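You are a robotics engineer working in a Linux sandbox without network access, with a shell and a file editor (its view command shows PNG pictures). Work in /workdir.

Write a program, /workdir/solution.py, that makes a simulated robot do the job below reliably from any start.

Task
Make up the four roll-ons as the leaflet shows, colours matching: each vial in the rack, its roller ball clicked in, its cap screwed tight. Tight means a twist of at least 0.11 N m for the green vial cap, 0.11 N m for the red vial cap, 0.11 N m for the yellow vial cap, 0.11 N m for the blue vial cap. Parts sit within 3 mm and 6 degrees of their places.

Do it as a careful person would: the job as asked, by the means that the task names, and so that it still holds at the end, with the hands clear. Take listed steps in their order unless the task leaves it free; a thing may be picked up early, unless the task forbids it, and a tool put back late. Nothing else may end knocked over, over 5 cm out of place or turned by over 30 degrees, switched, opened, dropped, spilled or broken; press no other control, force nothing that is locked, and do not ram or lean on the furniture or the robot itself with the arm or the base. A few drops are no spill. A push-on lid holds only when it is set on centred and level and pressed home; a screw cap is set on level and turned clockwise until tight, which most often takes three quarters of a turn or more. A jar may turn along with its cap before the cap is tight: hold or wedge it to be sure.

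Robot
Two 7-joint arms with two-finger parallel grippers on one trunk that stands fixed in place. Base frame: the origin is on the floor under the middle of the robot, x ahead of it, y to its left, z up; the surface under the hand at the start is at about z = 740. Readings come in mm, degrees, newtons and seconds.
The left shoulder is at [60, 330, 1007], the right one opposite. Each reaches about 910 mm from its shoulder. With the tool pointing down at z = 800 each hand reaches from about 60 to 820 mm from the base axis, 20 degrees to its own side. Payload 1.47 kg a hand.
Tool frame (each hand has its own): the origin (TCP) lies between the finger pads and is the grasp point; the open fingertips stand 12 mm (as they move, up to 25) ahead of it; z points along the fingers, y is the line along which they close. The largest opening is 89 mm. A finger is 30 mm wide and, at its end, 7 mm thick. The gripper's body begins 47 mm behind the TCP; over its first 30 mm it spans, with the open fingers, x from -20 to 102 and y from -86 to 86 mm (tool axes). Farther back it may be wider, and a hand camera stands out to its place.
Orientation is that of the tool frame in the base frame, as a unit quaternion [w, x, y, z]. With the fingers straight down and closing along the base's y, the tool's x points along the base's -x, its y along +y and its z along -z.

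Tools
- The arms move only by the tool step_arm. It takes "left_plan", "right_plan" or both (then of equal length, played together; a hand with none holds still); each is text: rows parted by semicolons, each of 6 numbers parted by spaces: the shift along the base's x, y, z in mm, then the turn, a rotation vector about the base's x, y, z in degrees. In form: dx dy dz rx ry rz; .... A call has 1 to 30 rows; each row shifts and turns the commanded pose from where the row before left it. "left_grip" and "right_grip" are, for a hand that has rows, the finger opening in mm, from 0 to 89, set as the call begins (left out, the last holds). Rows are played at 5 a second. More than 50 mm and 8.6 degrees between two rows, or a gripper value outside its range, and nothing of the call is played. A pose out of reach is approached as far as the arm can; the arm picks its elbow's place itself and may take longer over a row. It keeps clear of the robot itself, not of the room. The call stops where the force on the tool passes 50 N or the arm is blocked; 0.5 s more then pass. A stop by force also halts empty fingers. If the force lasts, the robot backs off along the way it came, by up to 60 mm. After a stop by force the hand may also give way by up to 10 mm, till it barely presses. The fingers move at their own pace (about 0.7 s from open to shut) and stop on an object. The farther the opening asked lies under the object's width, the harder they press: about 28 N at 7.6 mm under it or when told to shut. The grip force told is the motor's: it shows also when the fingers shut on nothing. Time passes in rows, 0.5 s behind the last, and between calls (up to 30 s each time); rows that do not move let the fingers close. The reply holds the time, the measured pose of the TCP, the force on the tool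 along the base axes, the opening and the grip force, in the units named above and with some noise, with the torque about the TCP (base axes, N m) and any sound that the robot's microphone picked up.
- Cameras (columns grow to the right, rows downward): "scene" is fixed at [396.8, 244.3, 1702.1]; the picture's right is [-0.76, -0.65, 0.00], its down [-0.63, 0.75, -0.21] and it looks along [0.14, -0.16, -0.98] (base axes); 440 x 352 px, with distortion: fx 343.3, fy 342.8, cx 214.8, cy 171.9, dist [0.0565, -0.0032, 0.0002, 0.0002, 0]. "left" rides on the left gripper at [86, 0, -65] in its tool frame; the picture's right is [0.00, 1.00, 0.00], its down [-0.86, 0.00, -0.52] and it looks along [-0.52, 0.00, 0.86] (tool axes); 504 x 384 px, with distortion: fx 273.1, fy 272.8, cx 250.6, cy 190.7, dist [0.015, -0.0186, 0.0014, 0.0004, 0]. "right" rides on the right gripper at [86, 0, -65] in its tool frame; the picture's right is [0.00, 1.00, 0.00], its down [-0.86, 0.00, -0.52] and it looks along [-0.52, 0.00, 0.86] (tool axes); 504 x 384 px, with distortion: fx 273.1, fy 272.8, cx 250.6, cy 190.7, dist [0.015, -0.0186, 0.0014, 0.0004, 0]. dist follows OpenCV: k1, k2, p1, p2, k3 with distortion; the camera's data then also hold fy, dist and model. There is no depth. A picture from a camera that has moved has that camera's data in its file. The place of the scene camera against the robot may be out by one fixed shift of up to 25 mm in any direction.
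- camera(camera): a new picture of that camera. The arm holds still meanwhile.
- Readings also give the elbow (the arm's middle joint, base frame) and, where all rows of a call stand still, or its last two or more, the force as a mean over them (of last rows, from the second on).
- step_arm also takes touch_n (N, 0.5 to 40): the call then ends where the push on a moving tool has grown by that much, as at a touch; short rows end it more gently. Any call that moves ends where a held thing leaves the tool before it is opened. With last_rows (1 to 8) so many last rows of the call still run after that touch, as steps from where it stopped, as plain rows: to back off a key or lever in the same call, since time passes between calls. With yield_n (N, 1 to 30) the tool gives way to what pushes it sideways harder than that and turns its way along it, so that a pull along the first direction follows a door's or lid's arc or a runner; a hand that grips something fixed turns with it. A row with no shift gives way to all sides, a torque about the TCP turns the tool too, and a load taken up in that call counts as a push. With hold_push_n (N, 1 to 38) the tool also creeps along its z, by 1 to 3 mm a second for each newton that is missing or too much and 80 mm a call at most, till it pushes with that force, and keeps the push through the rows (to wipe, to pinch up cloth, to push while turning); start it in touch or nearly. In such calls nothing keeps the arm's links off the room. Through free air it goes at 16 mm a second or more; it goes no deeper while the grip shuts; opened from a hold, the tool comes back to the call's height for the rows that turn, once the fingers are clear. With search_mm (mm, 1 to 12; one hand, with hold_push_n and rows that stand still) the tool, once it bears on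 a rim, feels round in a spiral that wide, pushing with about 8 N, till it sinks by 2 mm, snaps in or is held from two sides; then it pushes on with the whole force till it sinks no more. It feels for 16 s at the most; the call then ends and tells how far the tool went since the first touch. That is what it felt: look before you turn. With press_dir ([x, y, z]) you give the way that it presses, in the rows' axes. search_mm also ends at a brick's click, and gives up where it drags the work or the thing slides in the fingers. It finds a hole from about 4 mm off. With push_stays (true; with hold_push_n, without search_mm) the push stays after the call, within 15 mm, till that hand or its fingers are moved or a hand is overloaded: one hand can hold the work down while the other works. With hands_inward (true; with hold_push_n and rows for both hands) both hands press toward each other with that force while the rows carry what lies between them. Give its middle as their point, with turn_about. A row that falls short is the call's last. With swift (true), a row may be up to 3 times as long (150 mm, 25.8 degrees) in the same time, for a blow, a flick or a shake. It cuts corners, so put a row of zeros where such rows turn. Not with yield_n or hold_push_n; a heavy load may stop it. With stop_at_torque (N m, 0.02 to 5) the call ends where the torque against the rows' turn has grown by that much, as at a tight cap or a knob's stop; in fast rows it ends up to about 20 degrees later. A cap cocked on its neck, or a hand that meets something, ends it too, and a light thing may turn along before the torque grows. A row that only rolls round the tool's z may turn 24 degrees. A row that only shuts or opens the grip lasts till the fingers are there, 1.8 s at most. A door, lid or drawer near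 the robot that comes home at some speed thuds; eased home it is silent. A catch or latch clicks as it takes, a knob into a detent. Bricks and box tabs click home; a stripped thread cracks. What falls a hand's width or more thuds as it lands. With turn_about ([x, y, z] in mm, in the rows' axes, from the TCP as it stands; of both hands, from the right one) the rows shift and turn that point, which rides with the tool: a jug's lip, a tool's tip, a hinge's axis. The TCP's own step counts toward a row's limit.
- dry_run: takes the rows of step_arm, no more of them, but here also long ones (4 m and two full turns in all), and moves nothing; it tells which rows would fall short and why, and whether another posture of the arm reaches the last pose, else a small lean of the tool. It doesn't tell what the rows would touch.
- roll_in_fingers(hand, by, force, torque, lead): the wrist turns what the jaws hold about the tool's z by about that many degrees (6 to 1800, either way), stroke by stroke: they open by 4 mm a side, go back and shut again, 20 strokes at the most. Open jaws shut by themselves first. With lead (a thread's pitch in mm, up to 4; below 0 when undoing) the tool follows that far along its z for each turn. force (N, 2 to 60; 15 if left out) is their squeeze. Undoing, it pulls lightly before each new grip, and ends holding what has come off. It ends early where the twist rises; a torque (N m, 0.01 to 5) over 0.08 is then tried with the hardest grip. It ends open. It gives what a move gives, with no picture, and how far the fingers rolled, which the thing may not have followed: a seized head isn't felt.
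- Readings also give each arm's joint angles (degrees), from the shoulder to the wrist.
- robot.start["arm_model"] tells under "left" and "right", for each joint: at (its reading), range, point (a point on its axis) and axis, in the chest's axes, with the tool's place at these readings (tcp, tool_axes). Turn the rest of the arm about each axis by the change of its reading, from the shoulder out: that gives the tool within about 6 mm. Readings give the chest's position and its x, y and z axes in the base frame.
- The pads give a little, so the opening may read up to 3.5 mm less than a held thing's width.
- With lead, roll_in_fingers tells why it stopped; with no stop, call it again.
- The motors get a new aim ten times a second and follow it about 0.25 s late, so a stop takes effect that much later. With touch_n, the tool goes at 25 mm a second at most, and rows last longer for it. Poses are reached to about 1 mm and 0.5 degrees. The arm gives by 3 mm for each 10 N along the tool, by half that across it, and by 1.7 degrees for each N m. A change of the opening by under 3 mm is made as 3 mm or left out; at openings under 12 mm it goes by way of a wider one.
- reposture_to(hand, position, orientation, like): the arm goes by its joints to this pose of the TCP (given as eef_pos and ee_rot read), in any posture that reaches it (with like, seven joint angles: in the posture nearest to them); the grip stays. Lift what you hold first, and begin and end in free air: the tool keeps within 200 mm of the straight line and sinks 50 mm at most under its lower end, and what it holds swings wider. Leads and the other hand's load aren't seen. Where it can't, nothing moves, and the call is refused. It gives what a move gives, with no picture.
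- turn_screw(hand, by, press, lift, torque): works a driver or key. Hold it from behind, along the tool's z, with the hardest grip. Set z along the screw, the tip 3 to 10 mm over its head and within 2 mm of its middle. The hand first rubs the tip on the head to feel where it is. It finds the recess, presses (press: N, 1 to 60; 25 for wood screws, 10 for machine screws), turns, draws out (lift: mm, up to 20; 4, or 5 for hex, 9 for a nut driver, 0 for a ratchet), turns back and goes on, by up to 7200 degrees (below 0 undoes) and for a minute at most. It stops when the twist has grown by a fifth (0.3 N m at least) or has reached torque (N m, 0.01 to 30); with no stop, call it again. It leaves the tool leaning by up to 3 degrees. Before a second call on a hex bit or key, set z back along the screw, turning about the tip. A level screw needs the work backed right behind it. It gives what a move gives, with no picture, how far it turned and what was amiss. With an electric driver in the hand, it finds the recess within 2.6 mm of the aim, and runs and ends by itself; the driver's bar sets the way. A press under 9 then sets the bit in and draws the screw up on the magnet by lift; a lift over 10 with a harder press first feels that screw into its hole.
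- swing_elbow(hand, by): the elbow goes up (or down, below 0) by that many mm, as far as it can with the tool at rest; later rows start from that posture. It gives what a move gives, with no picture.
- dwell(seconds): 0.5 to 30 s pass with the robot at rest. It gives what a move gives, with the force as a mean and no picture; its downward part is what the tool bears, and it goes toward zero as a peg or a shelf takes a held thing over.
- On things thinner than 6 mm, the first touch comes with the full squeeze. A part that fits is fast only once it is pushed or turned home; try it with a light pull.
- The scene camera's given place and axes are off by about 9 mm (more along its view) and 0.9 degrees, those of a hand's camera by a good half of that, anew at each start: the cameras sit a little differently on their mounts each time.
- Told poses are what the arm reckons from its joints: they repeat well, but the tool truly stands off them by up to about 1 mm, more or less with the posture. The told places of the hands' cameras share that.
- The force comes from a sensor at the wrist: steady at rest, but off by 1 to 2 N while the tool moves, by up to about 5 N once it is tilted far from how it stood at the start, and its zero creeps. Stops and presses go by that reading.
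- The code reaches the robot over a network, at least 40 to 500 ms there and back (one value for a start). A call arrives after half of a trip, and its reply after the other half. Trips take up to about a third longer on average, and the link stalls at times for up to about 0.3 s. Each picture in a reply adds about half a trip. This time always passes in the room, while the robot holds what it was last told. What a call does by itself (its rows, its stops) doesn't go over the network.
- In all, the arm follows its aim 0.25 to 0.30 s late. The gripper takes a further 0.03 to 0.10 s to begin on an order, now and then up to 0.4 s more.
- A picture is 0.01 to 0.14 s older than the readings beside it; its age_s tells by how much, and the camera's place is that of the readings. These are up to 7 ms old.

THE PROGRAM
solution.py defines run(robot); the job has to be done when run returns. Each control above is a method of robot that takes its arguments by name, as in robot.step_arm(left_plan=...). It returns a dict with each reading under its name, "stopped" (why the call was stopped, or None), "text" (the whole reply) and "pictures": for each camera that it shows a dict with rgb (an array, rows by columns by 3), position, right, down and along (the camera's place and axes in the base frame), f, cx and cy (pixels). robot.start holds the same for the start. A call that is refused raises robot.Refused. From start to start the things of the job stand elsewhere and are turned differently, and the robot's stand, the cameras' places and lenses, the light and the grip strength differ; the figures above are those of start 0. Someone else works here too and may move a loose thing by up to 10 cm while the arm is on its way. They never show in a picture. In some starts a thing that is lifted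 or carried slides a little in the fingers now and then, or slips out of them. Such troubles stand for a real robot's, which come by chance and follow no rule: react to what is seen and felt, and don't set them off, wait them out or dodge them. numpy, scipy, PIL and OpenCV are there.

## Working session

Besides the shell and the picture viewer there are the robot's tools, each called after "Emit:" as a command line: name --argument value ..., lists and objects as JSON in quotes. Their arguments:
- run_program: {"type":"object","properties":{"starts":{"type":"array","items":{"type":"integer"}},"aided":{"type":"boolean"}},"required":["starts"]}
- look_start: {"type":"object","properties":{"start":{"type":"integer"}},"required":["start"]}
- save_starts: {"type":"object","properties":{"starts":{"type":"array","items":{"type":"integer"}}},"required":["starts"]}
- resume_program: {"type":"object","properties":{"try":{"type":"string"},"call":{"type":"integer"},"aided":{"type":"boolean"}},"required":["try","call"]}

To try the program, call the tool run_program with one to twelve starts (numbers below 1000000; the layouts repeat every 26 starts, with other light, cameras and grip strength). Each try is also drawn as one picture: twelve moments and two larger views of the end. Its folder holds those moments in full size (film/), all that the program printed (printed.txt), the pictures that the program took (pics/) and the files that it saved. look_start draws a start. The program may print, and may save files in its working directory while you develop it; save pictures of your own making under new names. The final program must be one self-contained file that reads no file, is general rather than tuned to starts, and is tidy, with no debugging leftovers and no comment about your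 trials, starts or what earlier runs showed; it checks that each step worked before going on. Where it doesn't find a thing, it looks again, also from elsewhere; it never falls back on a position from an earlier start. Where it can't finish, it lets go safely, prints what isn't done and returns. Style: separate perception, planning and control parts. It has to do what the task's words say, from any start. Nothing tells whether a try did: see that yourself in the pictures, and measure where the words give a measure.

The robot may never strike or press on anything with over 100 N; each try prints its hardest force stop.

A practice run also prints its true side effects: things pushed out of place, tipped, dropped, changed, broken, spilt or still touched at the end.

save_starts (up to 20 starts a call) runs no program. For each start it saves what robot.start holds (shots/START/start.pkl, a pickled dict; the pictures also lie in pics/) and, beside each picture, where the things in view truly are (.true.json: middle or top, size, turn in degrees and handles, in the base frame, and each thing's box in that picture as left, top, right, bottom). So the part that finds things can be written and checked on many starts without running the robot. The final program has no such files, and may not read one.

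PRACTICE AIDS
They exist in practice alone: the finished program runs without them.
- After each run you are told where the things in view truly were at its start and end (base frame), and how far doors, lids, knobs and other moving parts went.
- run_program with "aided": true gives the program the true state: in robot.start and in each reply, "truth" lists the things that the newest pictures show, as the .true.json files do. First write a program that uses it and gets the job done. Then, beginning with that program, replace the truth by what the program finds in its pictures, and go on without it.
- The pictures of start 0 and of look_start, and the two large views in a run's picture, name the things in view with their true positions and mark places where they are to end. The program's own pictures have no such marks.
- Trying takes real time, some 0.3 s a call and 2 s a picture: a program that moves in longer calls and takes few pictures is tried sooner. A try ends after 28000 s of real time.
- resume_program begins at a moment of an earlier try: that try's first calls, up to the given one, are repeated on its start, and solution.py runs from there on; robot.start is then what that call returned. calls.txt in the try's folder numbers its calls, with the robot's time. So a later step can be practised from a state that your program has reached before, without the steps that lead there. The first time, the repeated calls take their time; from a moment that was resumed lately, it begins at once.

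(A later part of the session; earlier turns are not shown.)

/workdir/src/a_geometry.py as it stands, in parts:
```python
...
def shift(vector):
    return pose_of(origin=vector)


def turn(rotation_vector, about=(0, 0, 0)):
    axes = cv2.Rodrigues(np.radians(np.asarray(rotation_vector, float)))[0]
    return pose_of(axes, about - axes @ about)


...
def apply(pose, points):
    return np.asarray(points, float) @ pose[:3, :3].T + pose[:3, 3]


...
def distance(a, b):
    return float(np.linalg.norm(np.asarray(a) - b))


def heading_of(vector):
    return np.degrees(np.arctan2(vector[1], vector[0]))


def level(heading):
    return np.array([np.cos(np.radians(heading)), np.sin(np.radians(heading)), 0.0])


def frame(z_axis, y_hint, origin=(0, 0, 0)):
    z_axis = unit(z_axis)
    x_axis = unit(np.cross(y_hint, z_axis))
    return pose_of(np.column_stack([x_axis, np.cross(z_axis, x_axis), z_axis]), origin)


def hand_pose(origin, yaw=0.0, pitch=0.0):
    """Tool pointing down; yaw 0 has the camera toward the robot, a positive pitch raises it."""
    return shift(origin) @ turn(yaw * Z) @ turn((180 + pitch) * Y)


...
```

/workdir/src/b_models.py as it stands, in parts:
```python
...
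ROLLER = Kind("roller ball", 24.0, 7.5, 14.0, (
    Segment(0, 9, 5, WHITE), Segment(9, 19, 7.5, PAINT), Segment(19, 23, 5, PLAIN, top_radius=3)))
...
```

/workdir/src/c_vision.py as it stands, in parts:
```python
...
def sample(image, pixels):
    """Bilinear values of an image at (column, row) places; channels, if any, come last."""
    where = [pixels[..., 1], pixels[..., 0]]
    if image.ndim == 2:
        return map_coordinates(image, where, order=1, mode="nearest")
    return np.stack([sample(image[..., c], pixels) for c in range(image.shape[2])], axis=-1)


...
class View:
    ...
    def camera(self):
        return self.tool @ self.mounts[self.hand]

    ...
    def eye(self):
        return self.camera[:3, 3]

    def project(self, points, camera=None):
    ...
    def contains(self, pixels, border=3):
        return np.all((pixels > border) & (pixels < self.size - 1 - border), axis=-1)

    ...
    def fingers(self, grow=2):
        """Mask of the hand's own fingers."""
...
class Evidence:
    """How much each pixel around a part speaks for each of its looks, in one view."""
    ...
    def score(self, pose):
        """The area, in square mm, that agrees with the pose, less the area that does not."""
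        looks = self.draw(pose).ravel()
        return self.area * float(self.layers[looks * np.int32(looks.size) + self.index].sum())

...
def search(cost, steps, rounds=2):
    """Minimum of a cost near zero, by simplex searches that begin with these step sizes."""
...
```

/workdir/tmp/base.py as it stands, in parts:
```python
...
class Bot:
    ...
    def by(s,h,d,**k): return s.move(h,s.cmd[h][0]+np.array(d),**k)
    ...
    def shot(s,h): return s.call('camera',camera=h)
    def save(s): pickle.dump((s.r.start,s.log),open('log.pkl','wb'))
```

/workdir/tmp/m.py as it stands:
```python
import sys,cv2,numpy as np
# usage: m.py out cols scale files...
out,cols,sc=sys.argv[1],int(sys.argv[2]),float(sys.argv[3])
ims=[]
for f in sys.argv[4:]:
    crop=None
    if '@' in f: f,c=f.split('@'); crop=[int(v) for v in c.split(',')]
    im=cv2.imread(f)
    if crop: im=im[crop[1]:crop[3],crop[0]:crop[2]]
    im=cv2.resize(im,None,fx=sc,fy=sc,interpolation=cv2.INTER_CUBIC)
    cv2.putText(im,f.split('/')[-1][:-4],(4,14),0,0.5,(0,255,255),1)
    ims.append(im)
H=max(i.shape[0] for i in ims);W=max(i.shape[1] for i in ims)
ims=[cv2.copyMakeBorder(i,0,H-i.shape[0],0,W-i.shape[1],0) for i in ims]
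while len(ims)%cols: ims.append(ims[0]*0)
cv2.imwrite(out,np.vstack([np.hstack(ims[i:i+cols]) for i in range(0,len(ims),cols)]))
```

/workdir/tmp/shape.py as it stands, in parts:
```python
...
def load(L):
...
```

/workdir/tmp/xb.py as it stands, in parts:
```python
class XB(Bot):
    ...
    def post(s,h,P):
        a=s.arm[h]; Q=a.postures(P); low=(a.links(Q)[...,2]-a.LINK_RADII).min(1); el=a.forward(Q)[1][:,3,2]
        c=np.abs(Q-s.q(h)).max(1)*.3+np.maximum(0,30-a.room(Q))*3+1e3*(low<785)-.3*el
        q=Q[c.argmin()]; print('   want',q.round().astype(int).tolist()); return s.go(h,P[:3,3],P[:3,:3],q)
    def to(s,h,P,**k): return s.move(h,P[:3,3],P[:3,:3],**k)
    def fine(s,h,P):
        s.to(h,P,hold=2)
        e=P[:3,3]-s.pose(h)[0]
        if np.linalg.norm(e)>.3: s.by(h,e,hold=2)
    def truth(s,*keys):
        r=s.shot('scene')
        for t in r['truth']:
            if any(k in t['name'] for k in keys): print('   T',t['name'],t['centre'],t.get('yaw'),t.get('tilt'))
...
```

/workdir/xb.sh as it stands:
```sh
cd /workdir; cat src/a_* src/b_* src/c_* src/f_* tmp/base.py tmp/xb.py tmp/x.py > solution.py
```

```bash
cd /workdir
cat tmp/shape.py | head -80
```

```text
import sys,pickle; sys.path.insert(0,'tmp')
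exec(''.join(open(f'src/{f}').read() for f in ['a_geometry.py','b_models.py','c_vision.py']))
import time
def R_of(q): return Rotation.from_quat([q[1],q[2],q[3],q[0]]).as_matrix()
D,Rk,g=pickle.load(open('tmp/cal2.pkl','rb'))
mounts={h:CAMERA_MOUNT@D[h] for h in HANDS}
def load(L):
    V=[]
    for n,k,r in L:
        if 'time' in r: last=r
        if n=='camera':
            h=k['camera']; p=r['pictures'][h]
            R=frame(p['along'],p['down'])[:3,:3]@CAMERA_MOUNT[:3,:3].T
            V.append(View(p,h,pose_of(R,last[h+'_eef_pos']),last[h+'_finger_gap'],mounts))
    return V
def overlay(e,pose,size=240):
    c=e.draw(pose); h,w=np.array(e.shape)//e.zoom
    S=size/max(h,w)
    im=cv2.resize(np.uint8(255*(e.view.rgb[e.low[1]:e.low[1]+h,e.low[0]:e.low[0]+w]/255)**.7),None,fx=S,fy=S,interpolation=cv2.INTER_CUBIC)
    c=cv2.resize(c,im.shape[1::-1],interpolation=cv2.INTER_NEAREST)
    ed=(c!=np.roll(c,1,0))|(c!=np.roll(c,1,1)); im[ed]=im[ed]*.4+np.array([0,150,150])
    return cv2.copyMakeBorder(im,0,size-im.shape[0],0,size-im.shape[1],0)
def sheet(tiles,cols,f='tmp/a.png'):
    while len(tiles)%cols: tiles.append(tiles[0]*0)
    cv2.imwrite(f,np.vstack([np.hstack(tiles[i:i+cols]) for i in range(0,len(tiles),cols)])[...,::-1])
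if __name__=='__main__':
  V=load(pickle.load(open('runs/004_start0/log.pkl','rb')))+load(pickle.load(open('runs/005_start0/log.pkl','rb'))[1])
  tiles=[]
  for kind,col,c,hd in [(VIAL,'yellow',(504,289,784),-85),(VIAL,'red',(553,244,784),49),(ROLLER,'red',(723,211,755.5),88),(ROLLER,'yellow',(724,-86,755.5),104),(CAP,'yellow',(491,-118,760),-55)]:
    c=np.array(c,float)
    P=(shift(c)@turn(hd*Z) if kind is VIAL else frame(level(hd),Z,c))@shift(-kind.length/2*Z)
    vs=sorted([v for v in V if v.contains(v.project(c),20) and (c-v.eye)@v.camera[:3,2]>50 and not v.fingers(6)[tuple(np.int32(v.project(c))[::-1])]],key=lambda v:distance(v.eye,c))[:6]
    E=[Evidence(v,kind,col,c,2) for v in vs]
    best=[]
    for Pi in [P]+([] if kind is VIAL else [turn(180*Z,c)@P]):
        t=time.time()
        f=lambda x: shift(x[:3])@turn(x[3:],c)@Pi
        x,s=search(lambda x:-sum(e.score(f(x)) for e in E),[2,2,2,5,5,5]); best.append((s,f(x),x))
        print(kind.name,col,np.round(x,1),round(s),round(time.time()-t,2),[round(e.agreement(f(x))[0],2) for e in E],[round(distance(v.eye,c)) for v in vs])
    P=min(best,key=lambda b:b[0])[1]
    tiles+=[overlay(e,P,300) for e in E]+[np.zeros((300,300,3),np.uint8)]*(6-len(E))
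  sheet(tiles,6)
```

```bash
cd /workdir; cat > tmp/t.py <<'EOF'
exec(open('tmp/shape.py').read().split("if __name__")[0])
V=load(pickle.load(open('runs/004_start0/log.pkl','rb')))+load(pickle.load(open('runs/005_start0/log.pkl','rb'))[1])
for kind,col,c in [(ROLLER,'green',(738,261,755.5)),(ROLLER,'yellow',(724,-86,755.5)),(ROLLER,'blue',(724,93,755.5))]:
    c=np.array(c,float)
    vs=sorted([v for v in V if v.contains(v.project(c),20) and (c-v.eye)@v.camera[:3,2]>50 and not v.fingers(6)[tuple(np.int32(v.project(c))[::-1])]],key=lambda v:distance(v.eye,c))[:5]
    E=[Evidence(v,kind,col,c,2) for v in vs]; best=[]
    for hd in range(0,360,45):
        Pi=frame(level(hd),Z,c)@shift(-12*Z); f=lambda x: shift([x[0],x[1],0])@turn(x[2]*Z,c)@Pi
        x,s=search(lambda x:-sum(e.score(f(x)) for e in E),[2,2,10]); best.append((round(s),round(heading_of(f(x)[:3,2])),apply(f(x),12*Z).round(1).tolist()))
    print(col,sorted(best)[:5])
EOF
python3 tmp/t.py; grep -n "" runs/012_start0/calls.txt | sed -n 128,134p
```

```text
green [(-460, -175, [740.9, 261.1, 755.5]), (-459, -174, [740.9, 261.1, 755.5]), (-459, -174, [740.9, 261.1, 755.5]), (-458, -174, [740.9, 261.1, 755.5]), (-398, 4, [737.1, 260.7, 755.5])]
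yellow [(-597, 104, [723.9, -86.8, 755.5]), (-596, 104, [723.9, -86.7, 755.5]), (-596, 104, [724.0, -86.8, 755.5]), (-596, 105, [724.0, -86.7, 755.5]), (-351, -78, [723.1, -83.0, 755.5])]
blue [(-464, 45, [723.8, 92.9, 755.5]), (-464, 45, [723.9, 92.9, 755.5]), (-464, 46, [723.8, 92.9, 755.5]), (-464, 46, [723.9, 92.9, 755.5]), (-348, -137, [726.5, 95.4, 755.5])]
128:128 197.5 s step_arm
129:129 199.1 s step_arm
130:130 199.5 s camera
131:131 245.4 s roll_in_fingers
132:132 245.8 s camera
133:133 258.1 s roll_in_fingers
134:134 258.5 s camera
```

```bash
cd /workdir; cat > tmp/x.py <<'EOF'
def run(robot):
  b=XB(robot); h='right'
  try:
    b.by('left',[0,0,110]); b.post('left',hand_pose((400,330,1080),0))
    c=np.array([723.9,-86.7,755.5]); d=level(104); bottom=c-3*d
    P=hand_pose(bottom+17.5*d,104-180); P[2,3]=749+25.4
    b.post(h,shift(150*Z)@P); b.by(h,[0,0,0],grip=27); b.fine(h,shift(20*Z)@P); b.to(h,P,touch_n=4,step=4); b.by(h,[0,0,0],grip=0); b.by(h,[0,0,170])
    top=np.array([450,45,829.5])
    G=shift(top)@hand_pose((0,0,0),-97,90)@shift((17.5,0,-18.9))
    b.post(h,shift(90*Z)@G); b.fine(h,shift(14*Z)@G); b.shot(h); b.truth('yellow roller','rosemary')
    b.by(h,[0,0,-16],touch_n=2.5,step=2); b.truth('yellow roller','rosemary','rack')
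    b.by(h,[0,0,0],grip=28); b.by(h,[0,0,90]); b.truth('yellow roller','rosemary','rack')
    T=shift(top+(0,0,16+24.6))@hand_pose((0,0,0),-7)
    b.post(h,shift(70*Z)@T); b.by(h,[0,0,0],grip=0); b.fine(h,shift(10*Z)@T); b.shot(h)
    b.by(h,[0,0,-15],touch_n=2,step=2)
    for i in range(9):
        b.by(h,[0,0,-2],hold=2)
        if i%2==0: b.truth('yellow roller','rosemary','rack')
    b.shot(h); b.by(h,[0,0,30],step=3); b.truth('yellow roller','rosemary','rack')
  finally: b.save()
EOF
sh xb.sh
```

```text
(no output)
```

Emit:
resume_program --try "012_start0" --call 131 --aided true

```text
start 0: the program crashed; ended at 251 s after 2 calls; force stops 0; side effects: none; picture: runs/013_start0/film.png
truly, at the start (base frame, mm): vial rack middle [524.0, 25.0, 764.0], turned -7.0 degrees; rosemary oil vial middle [691.0, 288.0, 784.0], turned -46.0 degrees; hibiscus oil vial middle [553.0, 244.0, 784.0], turned 49.0 degrees; argan oil vial middle [504.0, 289.0, 784.0], turned -85.0 degrees; mint oil vial middle [618.0, 272.0, 784.0], turned 55.0 degrees; green roller ball middle [738.0, 261.0, 755.0], turned 96.0 degrees; green vial cap middle [742.0, 12.0, 760.0], turned -173.0 degrees; red roller ball middle [723.0, 211.0, 755.0], turned -2.0 degrees; red vial cap middle [526.0, -164.0, 760.0], turned 137.0 degrees; yellow roller ball middle [724.0, -86.0, 755.0], turned 14.0 degrees; yellow vial cap middle [491.0, -118.0, 760.0], turned -145.0 degrees; blue roller ball middle [724.0, 93.0, 755.0], turned -45.0 degrees; blue vial cap middle [594.0, -271.0, 752.0], turned -148.0 degrees; roll-on kit board middle [618.0, 60.0, 749.0], turned -90.0 degrees
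truly, at the end (base frame, mm): vial rack middle [524.0, 25.0, 764.0], turned -8.0 degrees; rosemary oil vial middle [450.0, 46.0, 793.0], turned -98.0 degrees; hibiscus oil vial middle [499.0, 38.0, 794.0], turned -7.0 degrees; argan oil vial middle [550.0, 32.0, 795.0], turned -98.0 degrees; mint oil vial middle [618.0, 272.0, 784.0], turned 55.0 degrees; green roller ball middle [738.0, 261.0, 755.0], turned 96.0 degrees; green vial cap middle [742.0, 12.0, 760.0], turned -173.0 degrees; red vial cap middle [499.0, 38.0, 834.0], turned -80.0 degrees; yellow roller ball middle [724.0, -86.0, 755.0], turned 14.0 degrees; yellow vial cap middle [491.0, -119.0, 760.0], turned -145.0 degrees; blue roller ball middle [724.0, 93.0, 755.0], turned -45.0 degrees; blue vial cap middle [594.0, -271.0, 752.0], turned -148.0 degrees
## 1 step_arm {} real 1.0 
     left [500.1, 38.8, 962.9] err [ 0.   0.3 -0.8] F [0.0, 0.3, -0.1] M [-0.05, 0.0, 0.0] gap 36.3 0.0 t 247.0 q [31, 12, 2, 103, 0, 66, -5]
   want [-108, 48, 134, 121, -32, 95, -146] -324.0
## 2 reposture_to {'hand': 'left'} real 2.8 
     left [400.1, 329.4, 1080.3] err [ 0.1 -0.6  0.3] F [-0.1, -0.1, 0.2] M [0.03, -0.04, -0.01] gap 36.3 0.0 t 251.2 q [-104, 51, 133, 121, -35, 97, -143]
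Traceback (most recent call last):
  File "solution.py", line 542, in run
    b.post(h,shift(150*Z)@P); b.by(h,[0,0,0],grip=27); b.fine(h,shift(20*Z)@P); b.to(h,P,touch_n=4,step=4); b.by(h,[0,0,0],grip=0); b.by(h,[0,0,170])
    ~~~~~~^^^^^^^^^^^^^^^^^^
  File "solution.py", line 526, in _post
    q=Q[c.argmin()]; print('   want',q.round().astype(int).tolist(),c.min().round())
        ~~~~~~~~^^
ValueError: attempt to get argmin of an empty sequence
```

```bash
cd /workdir; sed -i 's|b.post(h,shift(150\*Z)@P); b.by(h,\[0,0,0\],grip=27)|b.post(h,shift((-50,-10,130))@P); b.by(h,[0,0,0],grip=27)|; s|b.by(h,\[0,0,170\])|b.by(h,[0,0,30]); b.by(h,[-60,-20,130])|' tmp/x.py; sh xb.sh
```

```text
(no output)
```

Emit:
resume_program --try "012_start0" --call 131 --aided true

```text
start 0: the program ran to its end; ended at 317 s after 43 calls; force stops 0; side effects: none; picture: runs/014_start0/film.png
truly, at the start (base frame, mm): vial rack middle [524.0, 25.0, 764.0], turned -7.0 degrees; rosemary oil vial middle [691.0, 288.0, 784.0], turned -46.0 degrees; hibiscus oil vial middle [553.0, 244.0, 784.0], turned 49.0 degrees; argan oil vial middle [504.0, 289.0, 784.0], turned -85.0 degrees; mint oil vial middle [618.0, 272.0, 784.0], turned 55.0 degrees; green roller ball middle [738.0, 261.0, 755.0], turned 96.0 degrees; green vial cap middle [742.0, 12.0, 760.0], turned -173.0 degrees; red roller ball middle [723.0, 211.0, 755.0], turned -2.0 degrees; red vial cap middle [526.0, -164.0, 760.0], turned 137.0 degrees; yellow roller ball middle [724.0, -86.0, 755.0], turned 14.0 degrees; yellow vial cap middle [491.0, -118.0, 760.0], turned -145.0 degrees; blue roller ball middle [724.0, 93.0, 755.0], turned -45.0 degrees; blue vial cap middle [594.0, -271.0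, 752.0], turned -148.0 degrees; roll-on kit board middle [618.0, 60.0, 749.0], turned -90.0 degrees
truly, at the end (base frame, mm): vial rack middle [524.0, 26.0, 764.0], turned -8.0 degrees; rosemary oil vial middle [450.0, 46.0, 793.0], turned -98.0 degrees; hibiscus oil vial middle [500.0, 39.0, 794.0], turned -8.0 degrees; argan oil vial middle [550.0, 32.0, 795.0], turned -98.0 degrees; mint oil vial middle [618.0, 272.0, 784.0], turned 55.0 degrees; green roller ball middle [738.0, 261.0, 755.0], turned 96.0 degrees; green vial cap middle [742.0, 12.0, 760.0], turned -173.0 degrees; red vial cap middle [499.0, 39.0, 834.0], turned -80.0 degrees; yellow roller ball middle [450.0, 46.0, 833.0], turned -82.0 degrees; yellow vial cap middle [491.0, -118.0, 760.0], turned -145.0 degrees; blue roller ball middle [725.0, 94.0, 755.0], turned -45.0 degrees; blue vial cap middle [594.0, -271.0, 752.0], turned -148.0 degrees; roll-on kit board middle [618.0, 60.0, 749.0], turned -90.0 degrees; roll-on leaflet middle [877.0, 68.0, 873.0], turned -92.0 degrees
  T vial rack [524.0, 25.0, 764.0] -8.0 1
   T rosemary oil vial [451.0, 46.0, 793.0] -98.0 1
   T yellow roller ball [451.0, 46.0, 833.0] -85.0 1
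## 29 step_arm {} real 4.7 
     right [450.4, 46.0, 869.0] err [1.4 0.9 3.9] F [-1.3, -1.1, 6.8] M [0.0, -0.02, 0.0] gap 0.0 21.6 t 298.7 q [-91, -29, 129, 107, 27, 56, -148]
## 30 step_arm {} real 4.1 
     right [450.4, 46.0, 868.8] err [0.  0.  1.8] F [-1.6, -1.2, 9.9] M [0.0, -0.01, -0.01] gap 0.0 22.5 t 300.3 q [-91, -29, 129, 107, 27, 56, -148]
   T vial rack [524.0, 26.0, 764.0] -8.0 1
   T rosemary oil vial [451.0, 46.0, 793.0] -98.0 1
   T yellow roller ball [452.0, 47.0, 833.0] -85.0 1
## 32 step_arm {} real 4.4 
     right [450.9, 46.4, 868.8] err [0.5 0.4 3.8] F [-2.6, -2.0, 12.1] M [0.02, -0.02, 0.0] gap 0.0 22.1 t 302.5 q [-92, -29, 129, 107, 28, 56, -148]
## 33 step_arm {} real 4.2 
     right [451.4, 46.7, 868.6] err [0.5 0.3 1.8] F [-2.9, -2.1, 15.1] M [0.0, -0.02, -0.01] gap 0.0 21.9 t 304.0 q [-92, -29, 129, 107, 28, 56, -148]
   T vial rack [524.0, 26.0, 764.0] -8.0 1
   T rosemary oil vial [452.0, 46.0, 793.0] -98.0 1
   T yellow roller ball [452.0, 47.0, 833.0] -85.0 1
## 35 step_arm {} real 4.1 
     right [451.6, 46.9, 868.6] err [0.7 0.5 3.8] F [-3.2, -2.2, 18.3] M [0.0, -0.01, 0.0] gap 0.0 22.2 t 306.2 q [-91, -29, 129, 107, 28, 56, -148]
## 36 step_arm {} real 4.8 
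     right [452.6, 47.9, 868.7] err [1.  1.  2.1] F [-4.2, -2.8, 24.3] M [0.01, -0.02, -0.01] gap 0.0 21.8 t 307.8 q [-92, -29, 129, 107, 28, 56, -148]
   T vial rack [524.0, 26.0, 764.0] -8.0 1
   T rosemary oil vial [452.0, 47.0, 793.0] -98.0 2
   T yellow roller ball [453.0, 48.0, 833.0] -81.0 2
## 38 step_arm {} real 5.5 
     right [452.9, 48.2, 868.5] err [1.3 1.3 3.9] F [-4.1, -2.7, 24.4] M [-0.01, 0.02, 0.0] gap 0.0 22.0 t 310.0 q [-92, -29, 129, 107, 28, 56, -148]
## 39 step_arm {} real 5.2 
     right [452.3, 48.2, 867.7] err [-0.6  0.   1.2] F [-5.2, -2.9, 27.0] M [-0.01, 0.05, -0.02] gap 0.0 22.2 t 311.5 q [-92, -29, 129, 107, 28, 56, -148]
   T vial rack [524.0, 26.0, 765.0] -8.0 3
   T rosemary oil vial [451.0, 47.0, 793.0] -98.0 3
   T yellow roller ball [453.0, 49.0, 832.0] -82.0 3
## 42 step_arm {} real 6.9 
     right [449.4, 45.4, 881.4] err [ -3.5  -2.8 -15.1] F [-0.1, 0.0, -0.3] M [0.0, -0.05, -0.02] gap 0.0 20.6 t 315.8 q [-90, -28, 128, 107, 26, 58, -147]
   T vial rack [524.0, 26.0, 764.0] -8.0 1
   T rosemary oil vial [450.0, 46.0, 793.0] -98.0 1
   T yellow roller ball [450.0, 46.0, 833.0] -82.0 1
```

```bash
cd /workdir; sed -n 20,62p runs/014_start0/printed.txt | cut -c1-200; grep -n heard runs/014_start0/printed.txt
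```

```text
     right [720.6, -73.0, 804.0] err [ 0.2 -0.4 -0.4] F [-0.1, -0.2, -0.3] M [0.02, -0.03, -0.01] gap 14.5 28.5 t 264.9 q [21, 63, 1, 47, -1, 71, -82]
## 10 step_arm {} real 3.0 
     right [660.4, -93.3, 933.7] err [ 0.  -0.7 -0.7] F [-0.1, -0.1, -0.3] M [0.02, -0.04, -0.01] gap 14.5 27.9 t 267.5 q [20, 38, 2, 70, -2, 73, -82]
   want [-100, -29, 117, 141, 126, 99, -146] -334.0
## 11 reposture_to {'hand': 'right'} real 5.9 
     right [447.3, 27.0, 936.8] err [-0.4  0.8 -0.2] F [-0.1, 0.0, -0.5] M [0.05, -0.02, -0.03] gap 14.5 27.8 t 272.4 q [-97, -31, 115, 141, 127, 100, -145]
## 12 step_arm {} real 2.0 
     right [447.5, 26.2, 860.7] err [-0.2 -0.  -0.3] F [-0.1, 0.1, -0.4] M [0.04, -0.02, -0.03] gap 14.5 28.2 t 274.1 q [-107, -45, 127, 138, 135, 110, -150]
## 13 step_arm {} real 1.9 
     right [447.6, 26.2, 860.8] err [-0.3 -0.1 -0.5] F [-0.1, 0.2, -0.4] M [0.03, -0.03, -0.03] gap 14.5 28.1 t 275.7 q [-107, -45, 127, 138, 135, 110, -150]
   T rosemary oil vial [450.0, 46.0, 793.0] -98.0 1
   T yellow roller ball [450.0, 45.0, 847.0] -85.0 0
## 16 step_arm {'touch_n': 2.5} real 4.6 stopped in row 8 (right hand): the force on the tool changed by as much as was asked; the commanded pose now lies on the row's line, as far along as the tool g
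     right [448.6, 26.4, 847.6] err [0.7 0.1 2.3] F [-0.1, 0.0, 0.3] M [0.08, -0.05, -0.01] gap 14.5 27.6 t 279.8 q [-109, -47, 129, 137, 136, 111, -150]
   T vial rack [524.0, 25.0, 764.0] -8.0 1
   T rosemary oil vial [451.0, 46.0, 793.0] -98.0 0
   T yellow roller ball [451.0, 46.0, 833.0] -85.0 0
## 18 step_arm {'right_grip': 28} real 2.3 
     right [448.1, 25.9, 847.3] err [-0.5 -0.5 -0.3] F [0.0, 0.2, -0.6] M [0.07, -0.04, -0.02] gap 28.4 0.0 t 281.8 q [-109, -47, 129, 138, 136, 111, -150]
## 19 step_arm {} real 1.1 
     right [447.4, 26.1, 936.5] err [-1.2 -0.3 -1.1] F [-0.4, 0.2, -0.4] M [0.07, -0.03, -0.07] gap 28.4 0.0 t 283.3 q [-97, -32, 114, 142, 128, 101, -145]
   T vial rack [524.0, 25.0, 764.0] -8.0 1
   T rosemary oil vial [450.0, 46.0, 793.0] -98.0 1
   T yellow roller ball [450.0, 46.0, 833.0] -85.0 1
   want [-92, -22, 129, 102, 19, 65, -142] -347.0
## 21 reposture_to {'hand': 'right'} real 2.6 
     right [450.0, 45.7, 940.2] err [0.  0.7 0.1] F [-0.3, 0.0, -0.4] M [0.0, -0.06, -0.01] gap 28.4 0.0 t 287.2 q [-90, -23, 126, 102, 21, 65, -143]
## 22 step_arm {'right_grip': 0} real 1.1 
     right [450.0, 45.4, 939.9] err [ 0.   0.4 -0.2] F [-0.4, -0.1, -0.4] M [0.01, -0.07, -0.01] gap 0.0 20.6 t 288.5 q [-89, -23, 126, 102, 21, 65, -143]
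## 23 step_arm {} real 1.5 
     right [450.4, 45.0, 879.9] err [ 0.4  0.  -0.2] F [-0.2, -0.1, -0.4] M [0.0, -0.04, 0.0] gap 0.0 20.6 t 290.3 q [-91, -28, 128, 107, 26, 58, -147]
## 24 step_arm {} real 1.4 
     right [449.0, 45.0, 879.9] err [-0.6  0.  -0.4] F [-0.2, -0.1, -0.3] M [0.0, -0.05, 0.0] gap 0.0 20.7 t 291.9 q [-91, -28, 128, 107, 26, 58, -147]
## 26 step_arm {'touch_n': 2} real 3.2 stopped in row 8 (right hand): the force on the tool changed by as much as was asked; the commanded pose now lies on the row's line, as far along as the tool got
     right [449.0, 45.1, 869.1] err [-0.6  0.1  3.8] F [-0.5, -0.2, 0.3] M [0.03, -0.06, -0.01] gap 0.0 20.9 t 295.0 q [-91, -29, 129, 107, 27, 57, -147]
## 27 step_arm {} real 3.6 
     right [449.4, 45.4, 868.9] err [0.4 0.3 1.8] F [-0.8, -0.5, 3.0] M [0.03, -0.06, -0.01] gap 0.0 21.2 t 296.5 q [-91, -29, 129, 107, 27, 56, -147]
   T vial rack [524.0, 25.0, 764.0] -8.0 1
   T rosemary oil vial [451.0, 46.0, 793.0] -98.0 1
   T yellow roller ball [451.0, 46.0, 833.0] -85.0 1
## 29 step_arm {} real 4.7 
     right [450.4, 46.0, 869.0] err [1.4 0.9 3.9] F [-1.3, -1.1, 6.8] M [0.0, -0.02, 0.0] gap 0.0 21.6 t 298.7 q [-91, -29, 129, 107, 27, 56, -148]
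## 30 step_arm {} real 4.1 
```

```bash
cd /workdir; python3 - <<'EOF'
import pickle
for run in ('014','010'):
  s,L=pickle.load(open(f'/workdir/runs/{run}_start0/log.pkl','rb'))
  for i,(n,k,r) in enumerate(L):
    if 'heard' in r['text'] or 'heard' in r: print(run,i+1,r.get('heard'),[l for l in r['text'].split('\n') if 'heard' in l], set(r)-set(s))
EOF
P=runs/014_start0/pics; R=($(ls $P/*right.png)); python3 tmp/m.py tmp/a.png 3 1 ${R[-3]} ${R[-2]} ${R[-1]}
```

```text
010 28 snap ['heard: snap'] {'right_mean force', 'left_mean force', 'heard'}
```

View /workdir/tmp/a.png

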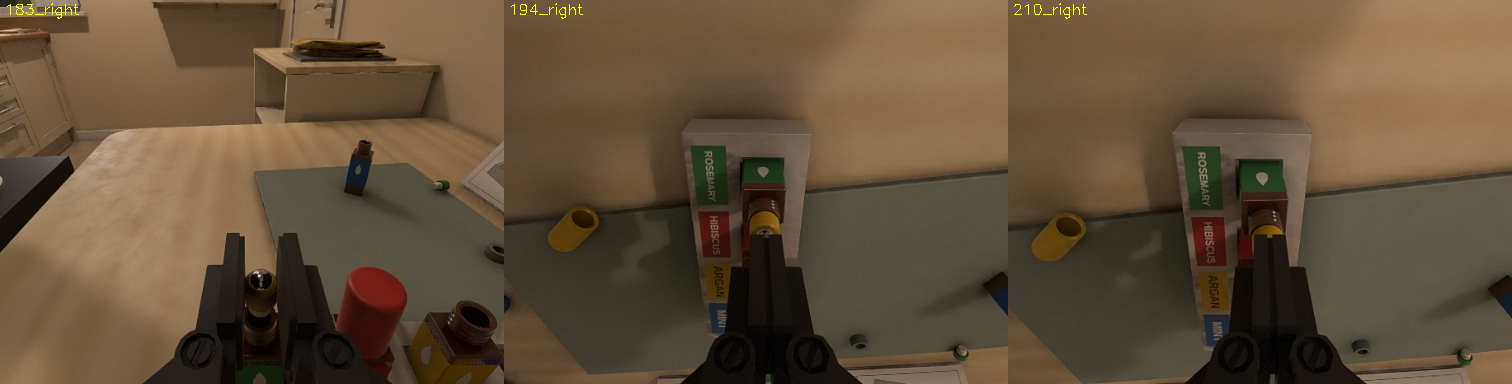

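```bash
cd /workdir
cat tmp/cal1.py; echo ------; cat tmp/cal2.py
```

```text
import pickle,sys,numpy as np,cv2
sys.path.insert(0,'tmp')
from base import *
from scipy.optimize import least_squares
from scipy.ndimage import map_coordinates
def T(R,p):
    M=np.eye(4); M[:3,:3]=R; M[:3,3]=p; return M
def tw(v): return T(Rot.from_rotvec(v[3:],degrees=True).as_matrix(),v[:3])
def told(p): return T(Rot.from_matrix(np.array([p['right'],p['down'],p['along']]).T).as_matrix(),p['position'])
def proj(p,C,X):
    c=(X-C[:3,3])@C[:3,:3]; x,y=c[...,0]/c[...,2],c[...,1]/c[...,2]; k1,k2,p1,p2,k3=p['dist']; r=x*x+y*y; f=1+r*(k1+r*k2)
    return np.stack([p['f']*(x*f+2*p1*x*y+p2*(r+2*x*x))+p['cx'],p['fy']*(y*f+p1*(r+2*y*y)+2*p2*x*y)+p['cy']],-1)
def samp(im,u): return np.stack([map_coordinates(im[...,c],[u[...,1],u[...,0]],order=1,mode='nearest') for c in range(im.shape[2])],-1)
def masks(rgb):
    hsv=cv2.cvtColor(cv2.GaussianBlur(rgb.astype(np.float32)/255,(0,0),0.6),cv2.COLOR_RGB2HSV); h,s,v=hsv[...,0],hsv[...,1],hsv[...,2]
    return [(h>75)&(h<130)&(s>.35)&(v>.1),((h<13)|(h>345))&(s>.5)&(v>.1),(h>32)&(h<50)&(s>.6)&(v>.15),(h>190)&(h<240)&(s>.25)&(v>.1)]
st,log=pickle.load(open('runs/005_start0/log.pkl','rb'))
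pics=[(k['camera'],r['pictures'][k['camera']]) for n,k,r in log if n=='camera']
views=pics[12:23]+pics[28:32]
views=[v for v in views]+[(h,st['pictures'][h]) for h in ['left','right']]
def ap(M,X): return X@M[:3,:3].T+M[:3,3]
def geom(g):
    pitch,w,y0,y1,x0=g; pts=[];nrm=[];cl=[]
    for k in range(4):
        cx=x0+(k-1.5)*pitch
        for t in np.linspace(-.42,.42,10):
            pts+=[[cx+t*w,y0,0],[cx+t*w,y1,0]]; nrm+=[[0,-1,0],[0,1,0]]; cl+=[k,k]
        for t in np.linspace(.15,.85,6):
            pts+=[[cx-w/2,y0+t*(y1-y0),0],[cx+w/2,y0+t*(y1-y0),0]]; nrm+=[[-1,0,0],[1,0,0]]; cl+=[k,k]
    for t in np.linspace(-.45,.45,20): pts+=[[t*210,-40,0],[t*210,40,0]]; nrm+=[[0,-1,0],[0,1,0]]; cl+=[4,4]
    for t in np.linspace(-.4,.4,10): pts+=[[-105,t*80,0],[105,t*80,0]]; nrm+=[[-1,0,0],[1,0,0]]; cl+=[4,4]
    return np.array(pts,float),np.array(nrm,float),np.array(cl)
x=np.r_[np.zeros(18),50,44,-35,-13,0]
rack0=T(Rz(-7),[524,25,781])
def state(x): return {'left':tw(x[0:6]),'right':tw(x[6:12])},rack0@tw(x[12:18]),x[18:]
for reach in [12,8,4,2,2]:
    D,Rk,g=state(x); P,N,cl=geom(g); meas=[]
    for h,p in views:
        C=told(p)@D[h]; u=proj(p,C,ap(Rk,P)); tg=proj(p,C,ap(Rk,P+np.cross([0,0,1],N)))-u; n=np.c_[tg[:,1],-tg[:,0]]; n/=np.linalg.norm(n,axis=1)[:,None]
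        n*=np.sign((n*(proj(p,C,ap(Rk,P+N))-u)).sum(1))[:,None]
        im=p['rgb'].astype(np.float32); ms=masks(p['rgb']); ms=[cv2.morphologyEx(m.astype(np.uint8),cv2.MORPH_CLOSE,np.ones((3,3))) for m in ms]
        M=cv2.GaussianBlur(np.dstack(ms).astype(np.float32),(0,0),1)
        t=np.arange(-reach,reach+.1,.5)
        pr=samp(M,u[:,None]+t[:,None]*n[:,None])[np.arange(len(u)),:,np.minimum(cl,3)]
        gr=-np.gradient(pr,axis=1)*np.exp(-.5*(t/reach)**2); o=t[gr.argmax(1)]; ok=(gr.max(1)>.08)&(cl<4)
        if reach<=2:
            o[cl==4]=0; ok|=(cl==4)&(((C[:3,3]-ap(Rk,P))*(N@Rk[:3,:3].T)).sum(1)<0)
            for _ in range(3):
                t=np.linspace(-2,2,17); pr=samp(im,u[:,None]+(o[:,None]+t)[...,None]*n[:,None]); d=pr[:,0]-pr[:,-1]
                a=((pr-pr[:,-1:])*d[:,None]).sum(2)/((d*d).sum(1)[:,None]+1e-6); o=o+np.clip(np.trapezoid(a,t,axis=1)-2,-1,1)
            ok&=(np.linalg.norm(d,axis=1)>20)&(pr[:,0].max(1)>45)&(pr[:,-1].max(1)>45)
        ok&=(u[:,0]>4)&(u[:,0]<499)&(u[:,1]>4)&(u[:,1]<379)
        meas.append((ok,(u+o[:,None]*n)[ok],n[ok]))
    def res(x,split=False):
        D,Rk,g=state(x); P,N,cl=geom(g)
        r=[((proj(p,told(p)@D[h],ap(Rk,P[ok]))-m)*n).sum(1) for (h,p),(ok,m,n) in zip(views,meas)]
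        return r if split else np.r_[np.concatenate(r),(x[18:]-[50,44,-35,-13,0])*np.array([500,1,50,50,50]),x[:12]*.01]
    x=least_squares(res,x,loss='soft_l1',f_scale=.3 if reach<=2 else 1).x
    print(reach,np.round(x,2).tolist(),np.round(np.median(np.abs(res(x))),3))
print([(h[0],len(r),round(float(np.median(np.abs(r))),2)) for (h,p),r in zip(views,res(x,1))])
D,Rk,g=state(x); print(np.round(Rk,3))
# rectified mean picture of the rack's top
acc=[]
gx,gy=np.meshgrid(np.arange(-110,110,.125),np.arange(45,-45,-.125))
for h,p in views[:10]: acc.append(samp(p['rgb'].astype(np.float32),proj(p,told(p)@D[h],ap(Rk,np.dstack([gx,gy,0*gx])))))
im=np.median(acc,0); g_=im.mean(2)
cv2.imwrite('tmp/a.png',np.uint8(np.clip(im*1.7,0,255))[...,::-1])
pickle.dump((D,Rk,g),open('tmp/cal0.pkl','wb'))
------
import pickle,sys,numpy as np,cv2
sys.path.insert(0,'tmp')
from base import *
from scipy.optimize import least_squares
from scipy.ndimage import map_coordinates
def T(R,p):
    M=np.eye(4); M[:3,:3]=R; M[:3,3]=p; return M
def tw(v): return T(Rot.from_rotvec(v[3:],degrees=True).as_matrix(),v[:3])
def told(p): return T(Rot.from_matrix(np.array([p['right'],p['down'],p['along']]).T).as_matrix(),p['position'])
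def proj(p,C,X):
    c=(X-C[:3,3])@C[:3,:3]; x,y=c[...,0]/c[...,2],c[...,1]/c[...,2]; k1,k2,p1,p2,k3=p['dist']; r=x*x+y*y; f=1+r*(k1+r*k2)
    return np.stack([p['f']*(x*f+2*p1*x*y+p2*(r+2*x*x))+p['cx'],p['fy']*(y*f+p1*(r+2*y*y)+2*p2*x*y)+p['cy']],-1)
def samp(im,u): return np.stack([map_coordinates(im[...,c],[u[...,1],u[...,0]],order=1,mode='nearest') for c in range(im.shape[2])],-1)
def masks(rgb):
    hsv=cv2.cvtColor(cv2.GaussianBlur(rgb.astype(np.float32)/255,(0,0),0.6),cv2.COLOR_RGB2HSV); h,s,v=hsv[...,0],hsv[...,1],hsv[...,2]
    return [(h>75)&(h<130)&(s>.35)&(v>.1),((h<13)|(h>345))&(s>.5)&(v>.1),(h>32)&(h<50)&(s>.6)&(v>.15),(h>190)&(h<240)&(s>.25)&(v>.1)]
st,log=pickle.load(open('runs/005_start0/log.pkl','rb'))
for i,(n,k,r) in enumerate(log):
    if 'time' in r: last=r
    if n=='camera':
        h=k['camera']; p=r['pictures'][h]; a_=np.arctan2(.5173,.8558)
        Rm=np.array([[0,1,0],[-np.cos(a_),0,-np.sin(a_)],[-np.sin(a_),0,np.cos(a_)]]).T
        p['position']=np.array(last[h+'_eef_pos'])+told(p)[:3,:3]@Rm.T@[86.26,0,-64.65]
pics=[(k['camera'],r['pictures'][k['camera']]) for n,k,r in log if n=='camera']
views=pics[12:23]+pics[28:32]
views=[v for v in views]+[(h,st['pictures'][h]) for h in ['left','right']]
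def ap(M,X): return X@M[:3,:3].T+M[:3,3]
def geom(g):
    pitch,w,y0,y1,x0=g; pts=[];nrm=[];cl=[]
    for k in range(4):
        cx=x0+(k-1.5)*pitch
        for t in np.linspace(-.42,.42,10):
            pts+=[[cx+t*w,y0,0],[cx+t*w,y1,0]]; nrm+=[[0,-1,0],[0,1,0]]; cl+=[k,k]
        for t in np.linspace(.15,.85,6):
            pts+=[[cx-w/2,y0+t*(y1-y0),0],[cx+w/2,y0+t*(y1-y0),0]]; nrm+=[[-1,0,0],[1,0,0]]; cl+=[k,k]
    for t in np.linspace(-.45,.45,20): pts+=[[t*210,-40,0],[t*210,40,0]]; nrm+=[[0,-1,0],[0,1,0]]; cl+=[4,4]
    for t in np.linspace(-.4,.4,10): pts+=[[-105,t*80,0],[105,t*80,0]]; nrm+=[[-1,0,0],[1,0,0]]; cl+=[4,4]
    return np.array(pts,float),np.array(nrm,float),np.array(cl)
x=np.r_[np.zeros(18),50,44,-35,-13,0]
rack0=T(Rz(-7),[524,25,781])
def state(x): return {'left':tw(x[0:6]),'right':tw(x[6:12])},rack0@tw(x[12:18]),x[18:]
for reach in [12,8,4,2,2]:
    D,Rk,g=state(x); P,N,cl=geom(g); meas=[]
    for h,p in views:
        C=told(p)@D[h]; u=proj(p,C,ap(Rk,P)); tg=proj(p,C,ap(Rk,P+np.cross([0,0,1],N)))-u; n=np.c_[tg[:,1],-tg[:,0]]; n/=np.linalg.norm(n,axis=1)[:,None]
        n*=np.sign((n*(proj(p,C,ap(Rk,P+N))-u)).sum(1))[:,None]
        im=p['rgb'].astype(np.float32); ms=masks(p['rgb']); ms=[cv2.morphologyEx(m.astype(np.uint8),cv2.MORPH_CLOSE,np.ones((3,3))) for m in ms]
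        M=cv2.GaussianBlur(np.dstack(ms).astype(np.float32),(0,0),1)
        t=np.arange(-reach,reach+.1,.5)
        pr=samp(M,u[:,None]+t[:,None]*n[:,None])[np.arange(len(u)),:,np.minimum(cl,3)]
        gr=-np.gradient(pr,axis=1)*np.exp(-.5*(t/reach)**2); o=t[gr.argmax(1)]; ok=(gr.max(1)>.08)&(cl<4)
        if reach<=2:
            o[cl==4]=0; ok|=(cl==4)&(((C[:3,3]-ap(Rk,P))*(N@Rk[:3,:3].T)).sum(1)<0)
            for _ in range(3):
                t=np.linspace(-2,2,17); pr=samp(im,u[:,None]+(o[:,None]+t)[...,None]*n[:,None]); d=pr[:,0]-pr[:,-1]
                a=((pr-pr[:,-1:])*d[:,None]).sum(2)/((d*d).sum(1)[:,None]+1e-6); o=o+np.clip(np.trapezoid(a,t,axis=1)-2,-1,1)
            ok&=(np.linalg.norm(d,axis=1)>20)&(pr[:,0].max(1)>45)&(pr[:,-1].max(1)>45)
        ok&=(u[:,0]>4)&(u[:,0]<499)&(u[:,1]>4)&(u[:,1]<379)
        meas.append((ok,(u+o[:,None]*n)[ok],n[ok]))
    def res(x,split=False):
        D,Rk,g=state(x); P,N,cl=geom(g)
        r=[((proj(p,told(p)@D[h],ap(Rk,P[ok]))-m)*n).sum(1) for (h,p),(ok,m,n) in zip(views,meas)]
        return r if split else np.r_[np.concatenate(r),(x[18:]-[50,44,-35,-13,0])*np.array([500,1,50,50,50]),x[:12]*.01]
    x=least_squares(res,x,loss='soft_l1',f_scale=.3 if reach<=2 else 1).x
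    print(reach,np.round(x,2).tolist(),np.round(np.median(np.abs(res(x))),3))
print([(h[0],len(r),round(float(np.median(np.abs(r))),2)) for (h,p),r in zip(views,res(x,1))])
D,Rk,g=state(x); print(np.round(Rk,3))
# rectified mean picture of the rack's top
acc=[]
gx,gy=np.meshgrid(np.arange(-110,110,.125),np.arange(45,-45,-.125))
for h,p in views[:10]: acc.append(samp(p['rgb'].astype(np.float32),proj(p,told(p)@D[h],ap(Rk,np.dstack([gx,gy,0*gx])))))
im=np.median(acc,0); g_=im.mean(2)
cv2.imwrite('tmp/a.png',np.uint8(np.clip(im*1.7,0,255))[...,::-1])
pickle.dump((D,Rk,g),open('tmp/cal2.pkl','wb'))
```

```bash
cd /workdir; cat > tmp/t.py <<'EOF'
exec(open('tmp/shape.py').read().split("if __name__")[0])
V=load(pickle.load(open('runs/004_start0/log.pkl','rb')))+load(pickle.load(open('runs/005_start0/log.pkl','rb'))[1])
c=np.array([700,60,758.])
vs=sorted([v for v in V if v.contains(v.project(c),20)],key=lambda v:distance(v.eye,c))[:8]
print([v.eye.round().tolist() for v in vs])
gy,gx=np.meshgrid(np.arange(200,-80,-.2),np.arange(780,660,-.2))
acc=[]
for v in vs:
    u=v.project(np.dstack([gx,gy,0*gx+758])); im=sample(v.rgb,u); bad=~v.contains(u)|(sample(v.fingers().astype(np.float32),u)>0); im[bad]=np.nan; acc.append(im)
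im=np.nan_to_num(np.nanmedian(acc,0)); im=np.uint8(np.clip(im*2,0,255)).copy()
for y in range(-80,200,20): cv2.line(im,(int((200-y)*5),0),(int((200-y)*5),15),(255,255,0)); cv2.putText(im,str(y),(int((200-y)*5),28),0,.4,(255,255,0))
for x in range(660,780,10): cv2.line(im,(0,int((780-x)*5)),(15,int((780-x)*5)),(255,255,0)); cv2.putText(im,str(x),(16,int((780-x)*5)),0,.4,(255,255,0))
cv2.imwrite('tmp/a.png',im[...,::-1])
EOF
python3 tmp/t.py 2>&1 | grep -v Warn; python3 - <<'EOF'
import json,glob
for s in range(26):
    for c in ['scene','left','right']:
        for th in json.load(open(f'/workdir/shots/{s}/pics/000_{c}.true.json'))['things']:
            if 'leaflet' in th['name']: print(s,th)
import pickle
s,L=pickle.load(open('/workdir/runs/014_start0/log.pkl','rb'))
seen={}
for run in ('014','009','010'):
  s,L=pickle.load(open(f'/workdir/runs/{run}_start0/log.pkl','rb'))
  for n,k,r in L:
    for t in r.get('truth',[]) or []:
        if not any(k in t['name'] for k in ['vial','roller']): seen[t['name']]=t
for t in seen.values(): print({k:v for k,v in t.items() if k!='box'})
EOF
```

```text
[[626.0, 32.0, 879.0], [625.0, 29.0, 881.0], [627.0, 98.0, 880.0], [606.0, 97.0, 970.0], [524.0, 57.0, 944.0], [572.0, -15.0, 988.0], [555.0, 19.0, 989.0], [529.0, 2.0, 975.0]]
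{'name': 'roll-on kit board', 'centre': [618.0, 60.0, 749.0], 'size': [580.0, 260.0, 18.0], 'yaw': -90.0, 'tilt': 0, 'foot_top_z': [740.0, 758.0]}
{'name': 'roll-on leaflet', 'centre': [877.0, 68.0, 873.0], 'size': [420.0, 193.0, 265.0], 'yaw': -92.0, 'tilt': 0, 'foot_top_z': [740.0, 1005.0]}
{'name': 'teal t-shirt', 'centre': [759.0, -488.0, 775.0], 'corners': [[673.0, -540.0, 799.0], [757.0, -585.0, 771.0], [882.0, -471.0, 745.0], [789.0, -374.0, 743.0]], 'top_z': 842.0, 'own_corners': [[700.0, -513.0, 741.0], [750.0, -466.0, 741.0], [865.0, -499.0, 741.0], [784.0, -528.0, 741.0]], 'lies_open': 0.17, 'neck': [775.0, -510.0, 817.0]}
```

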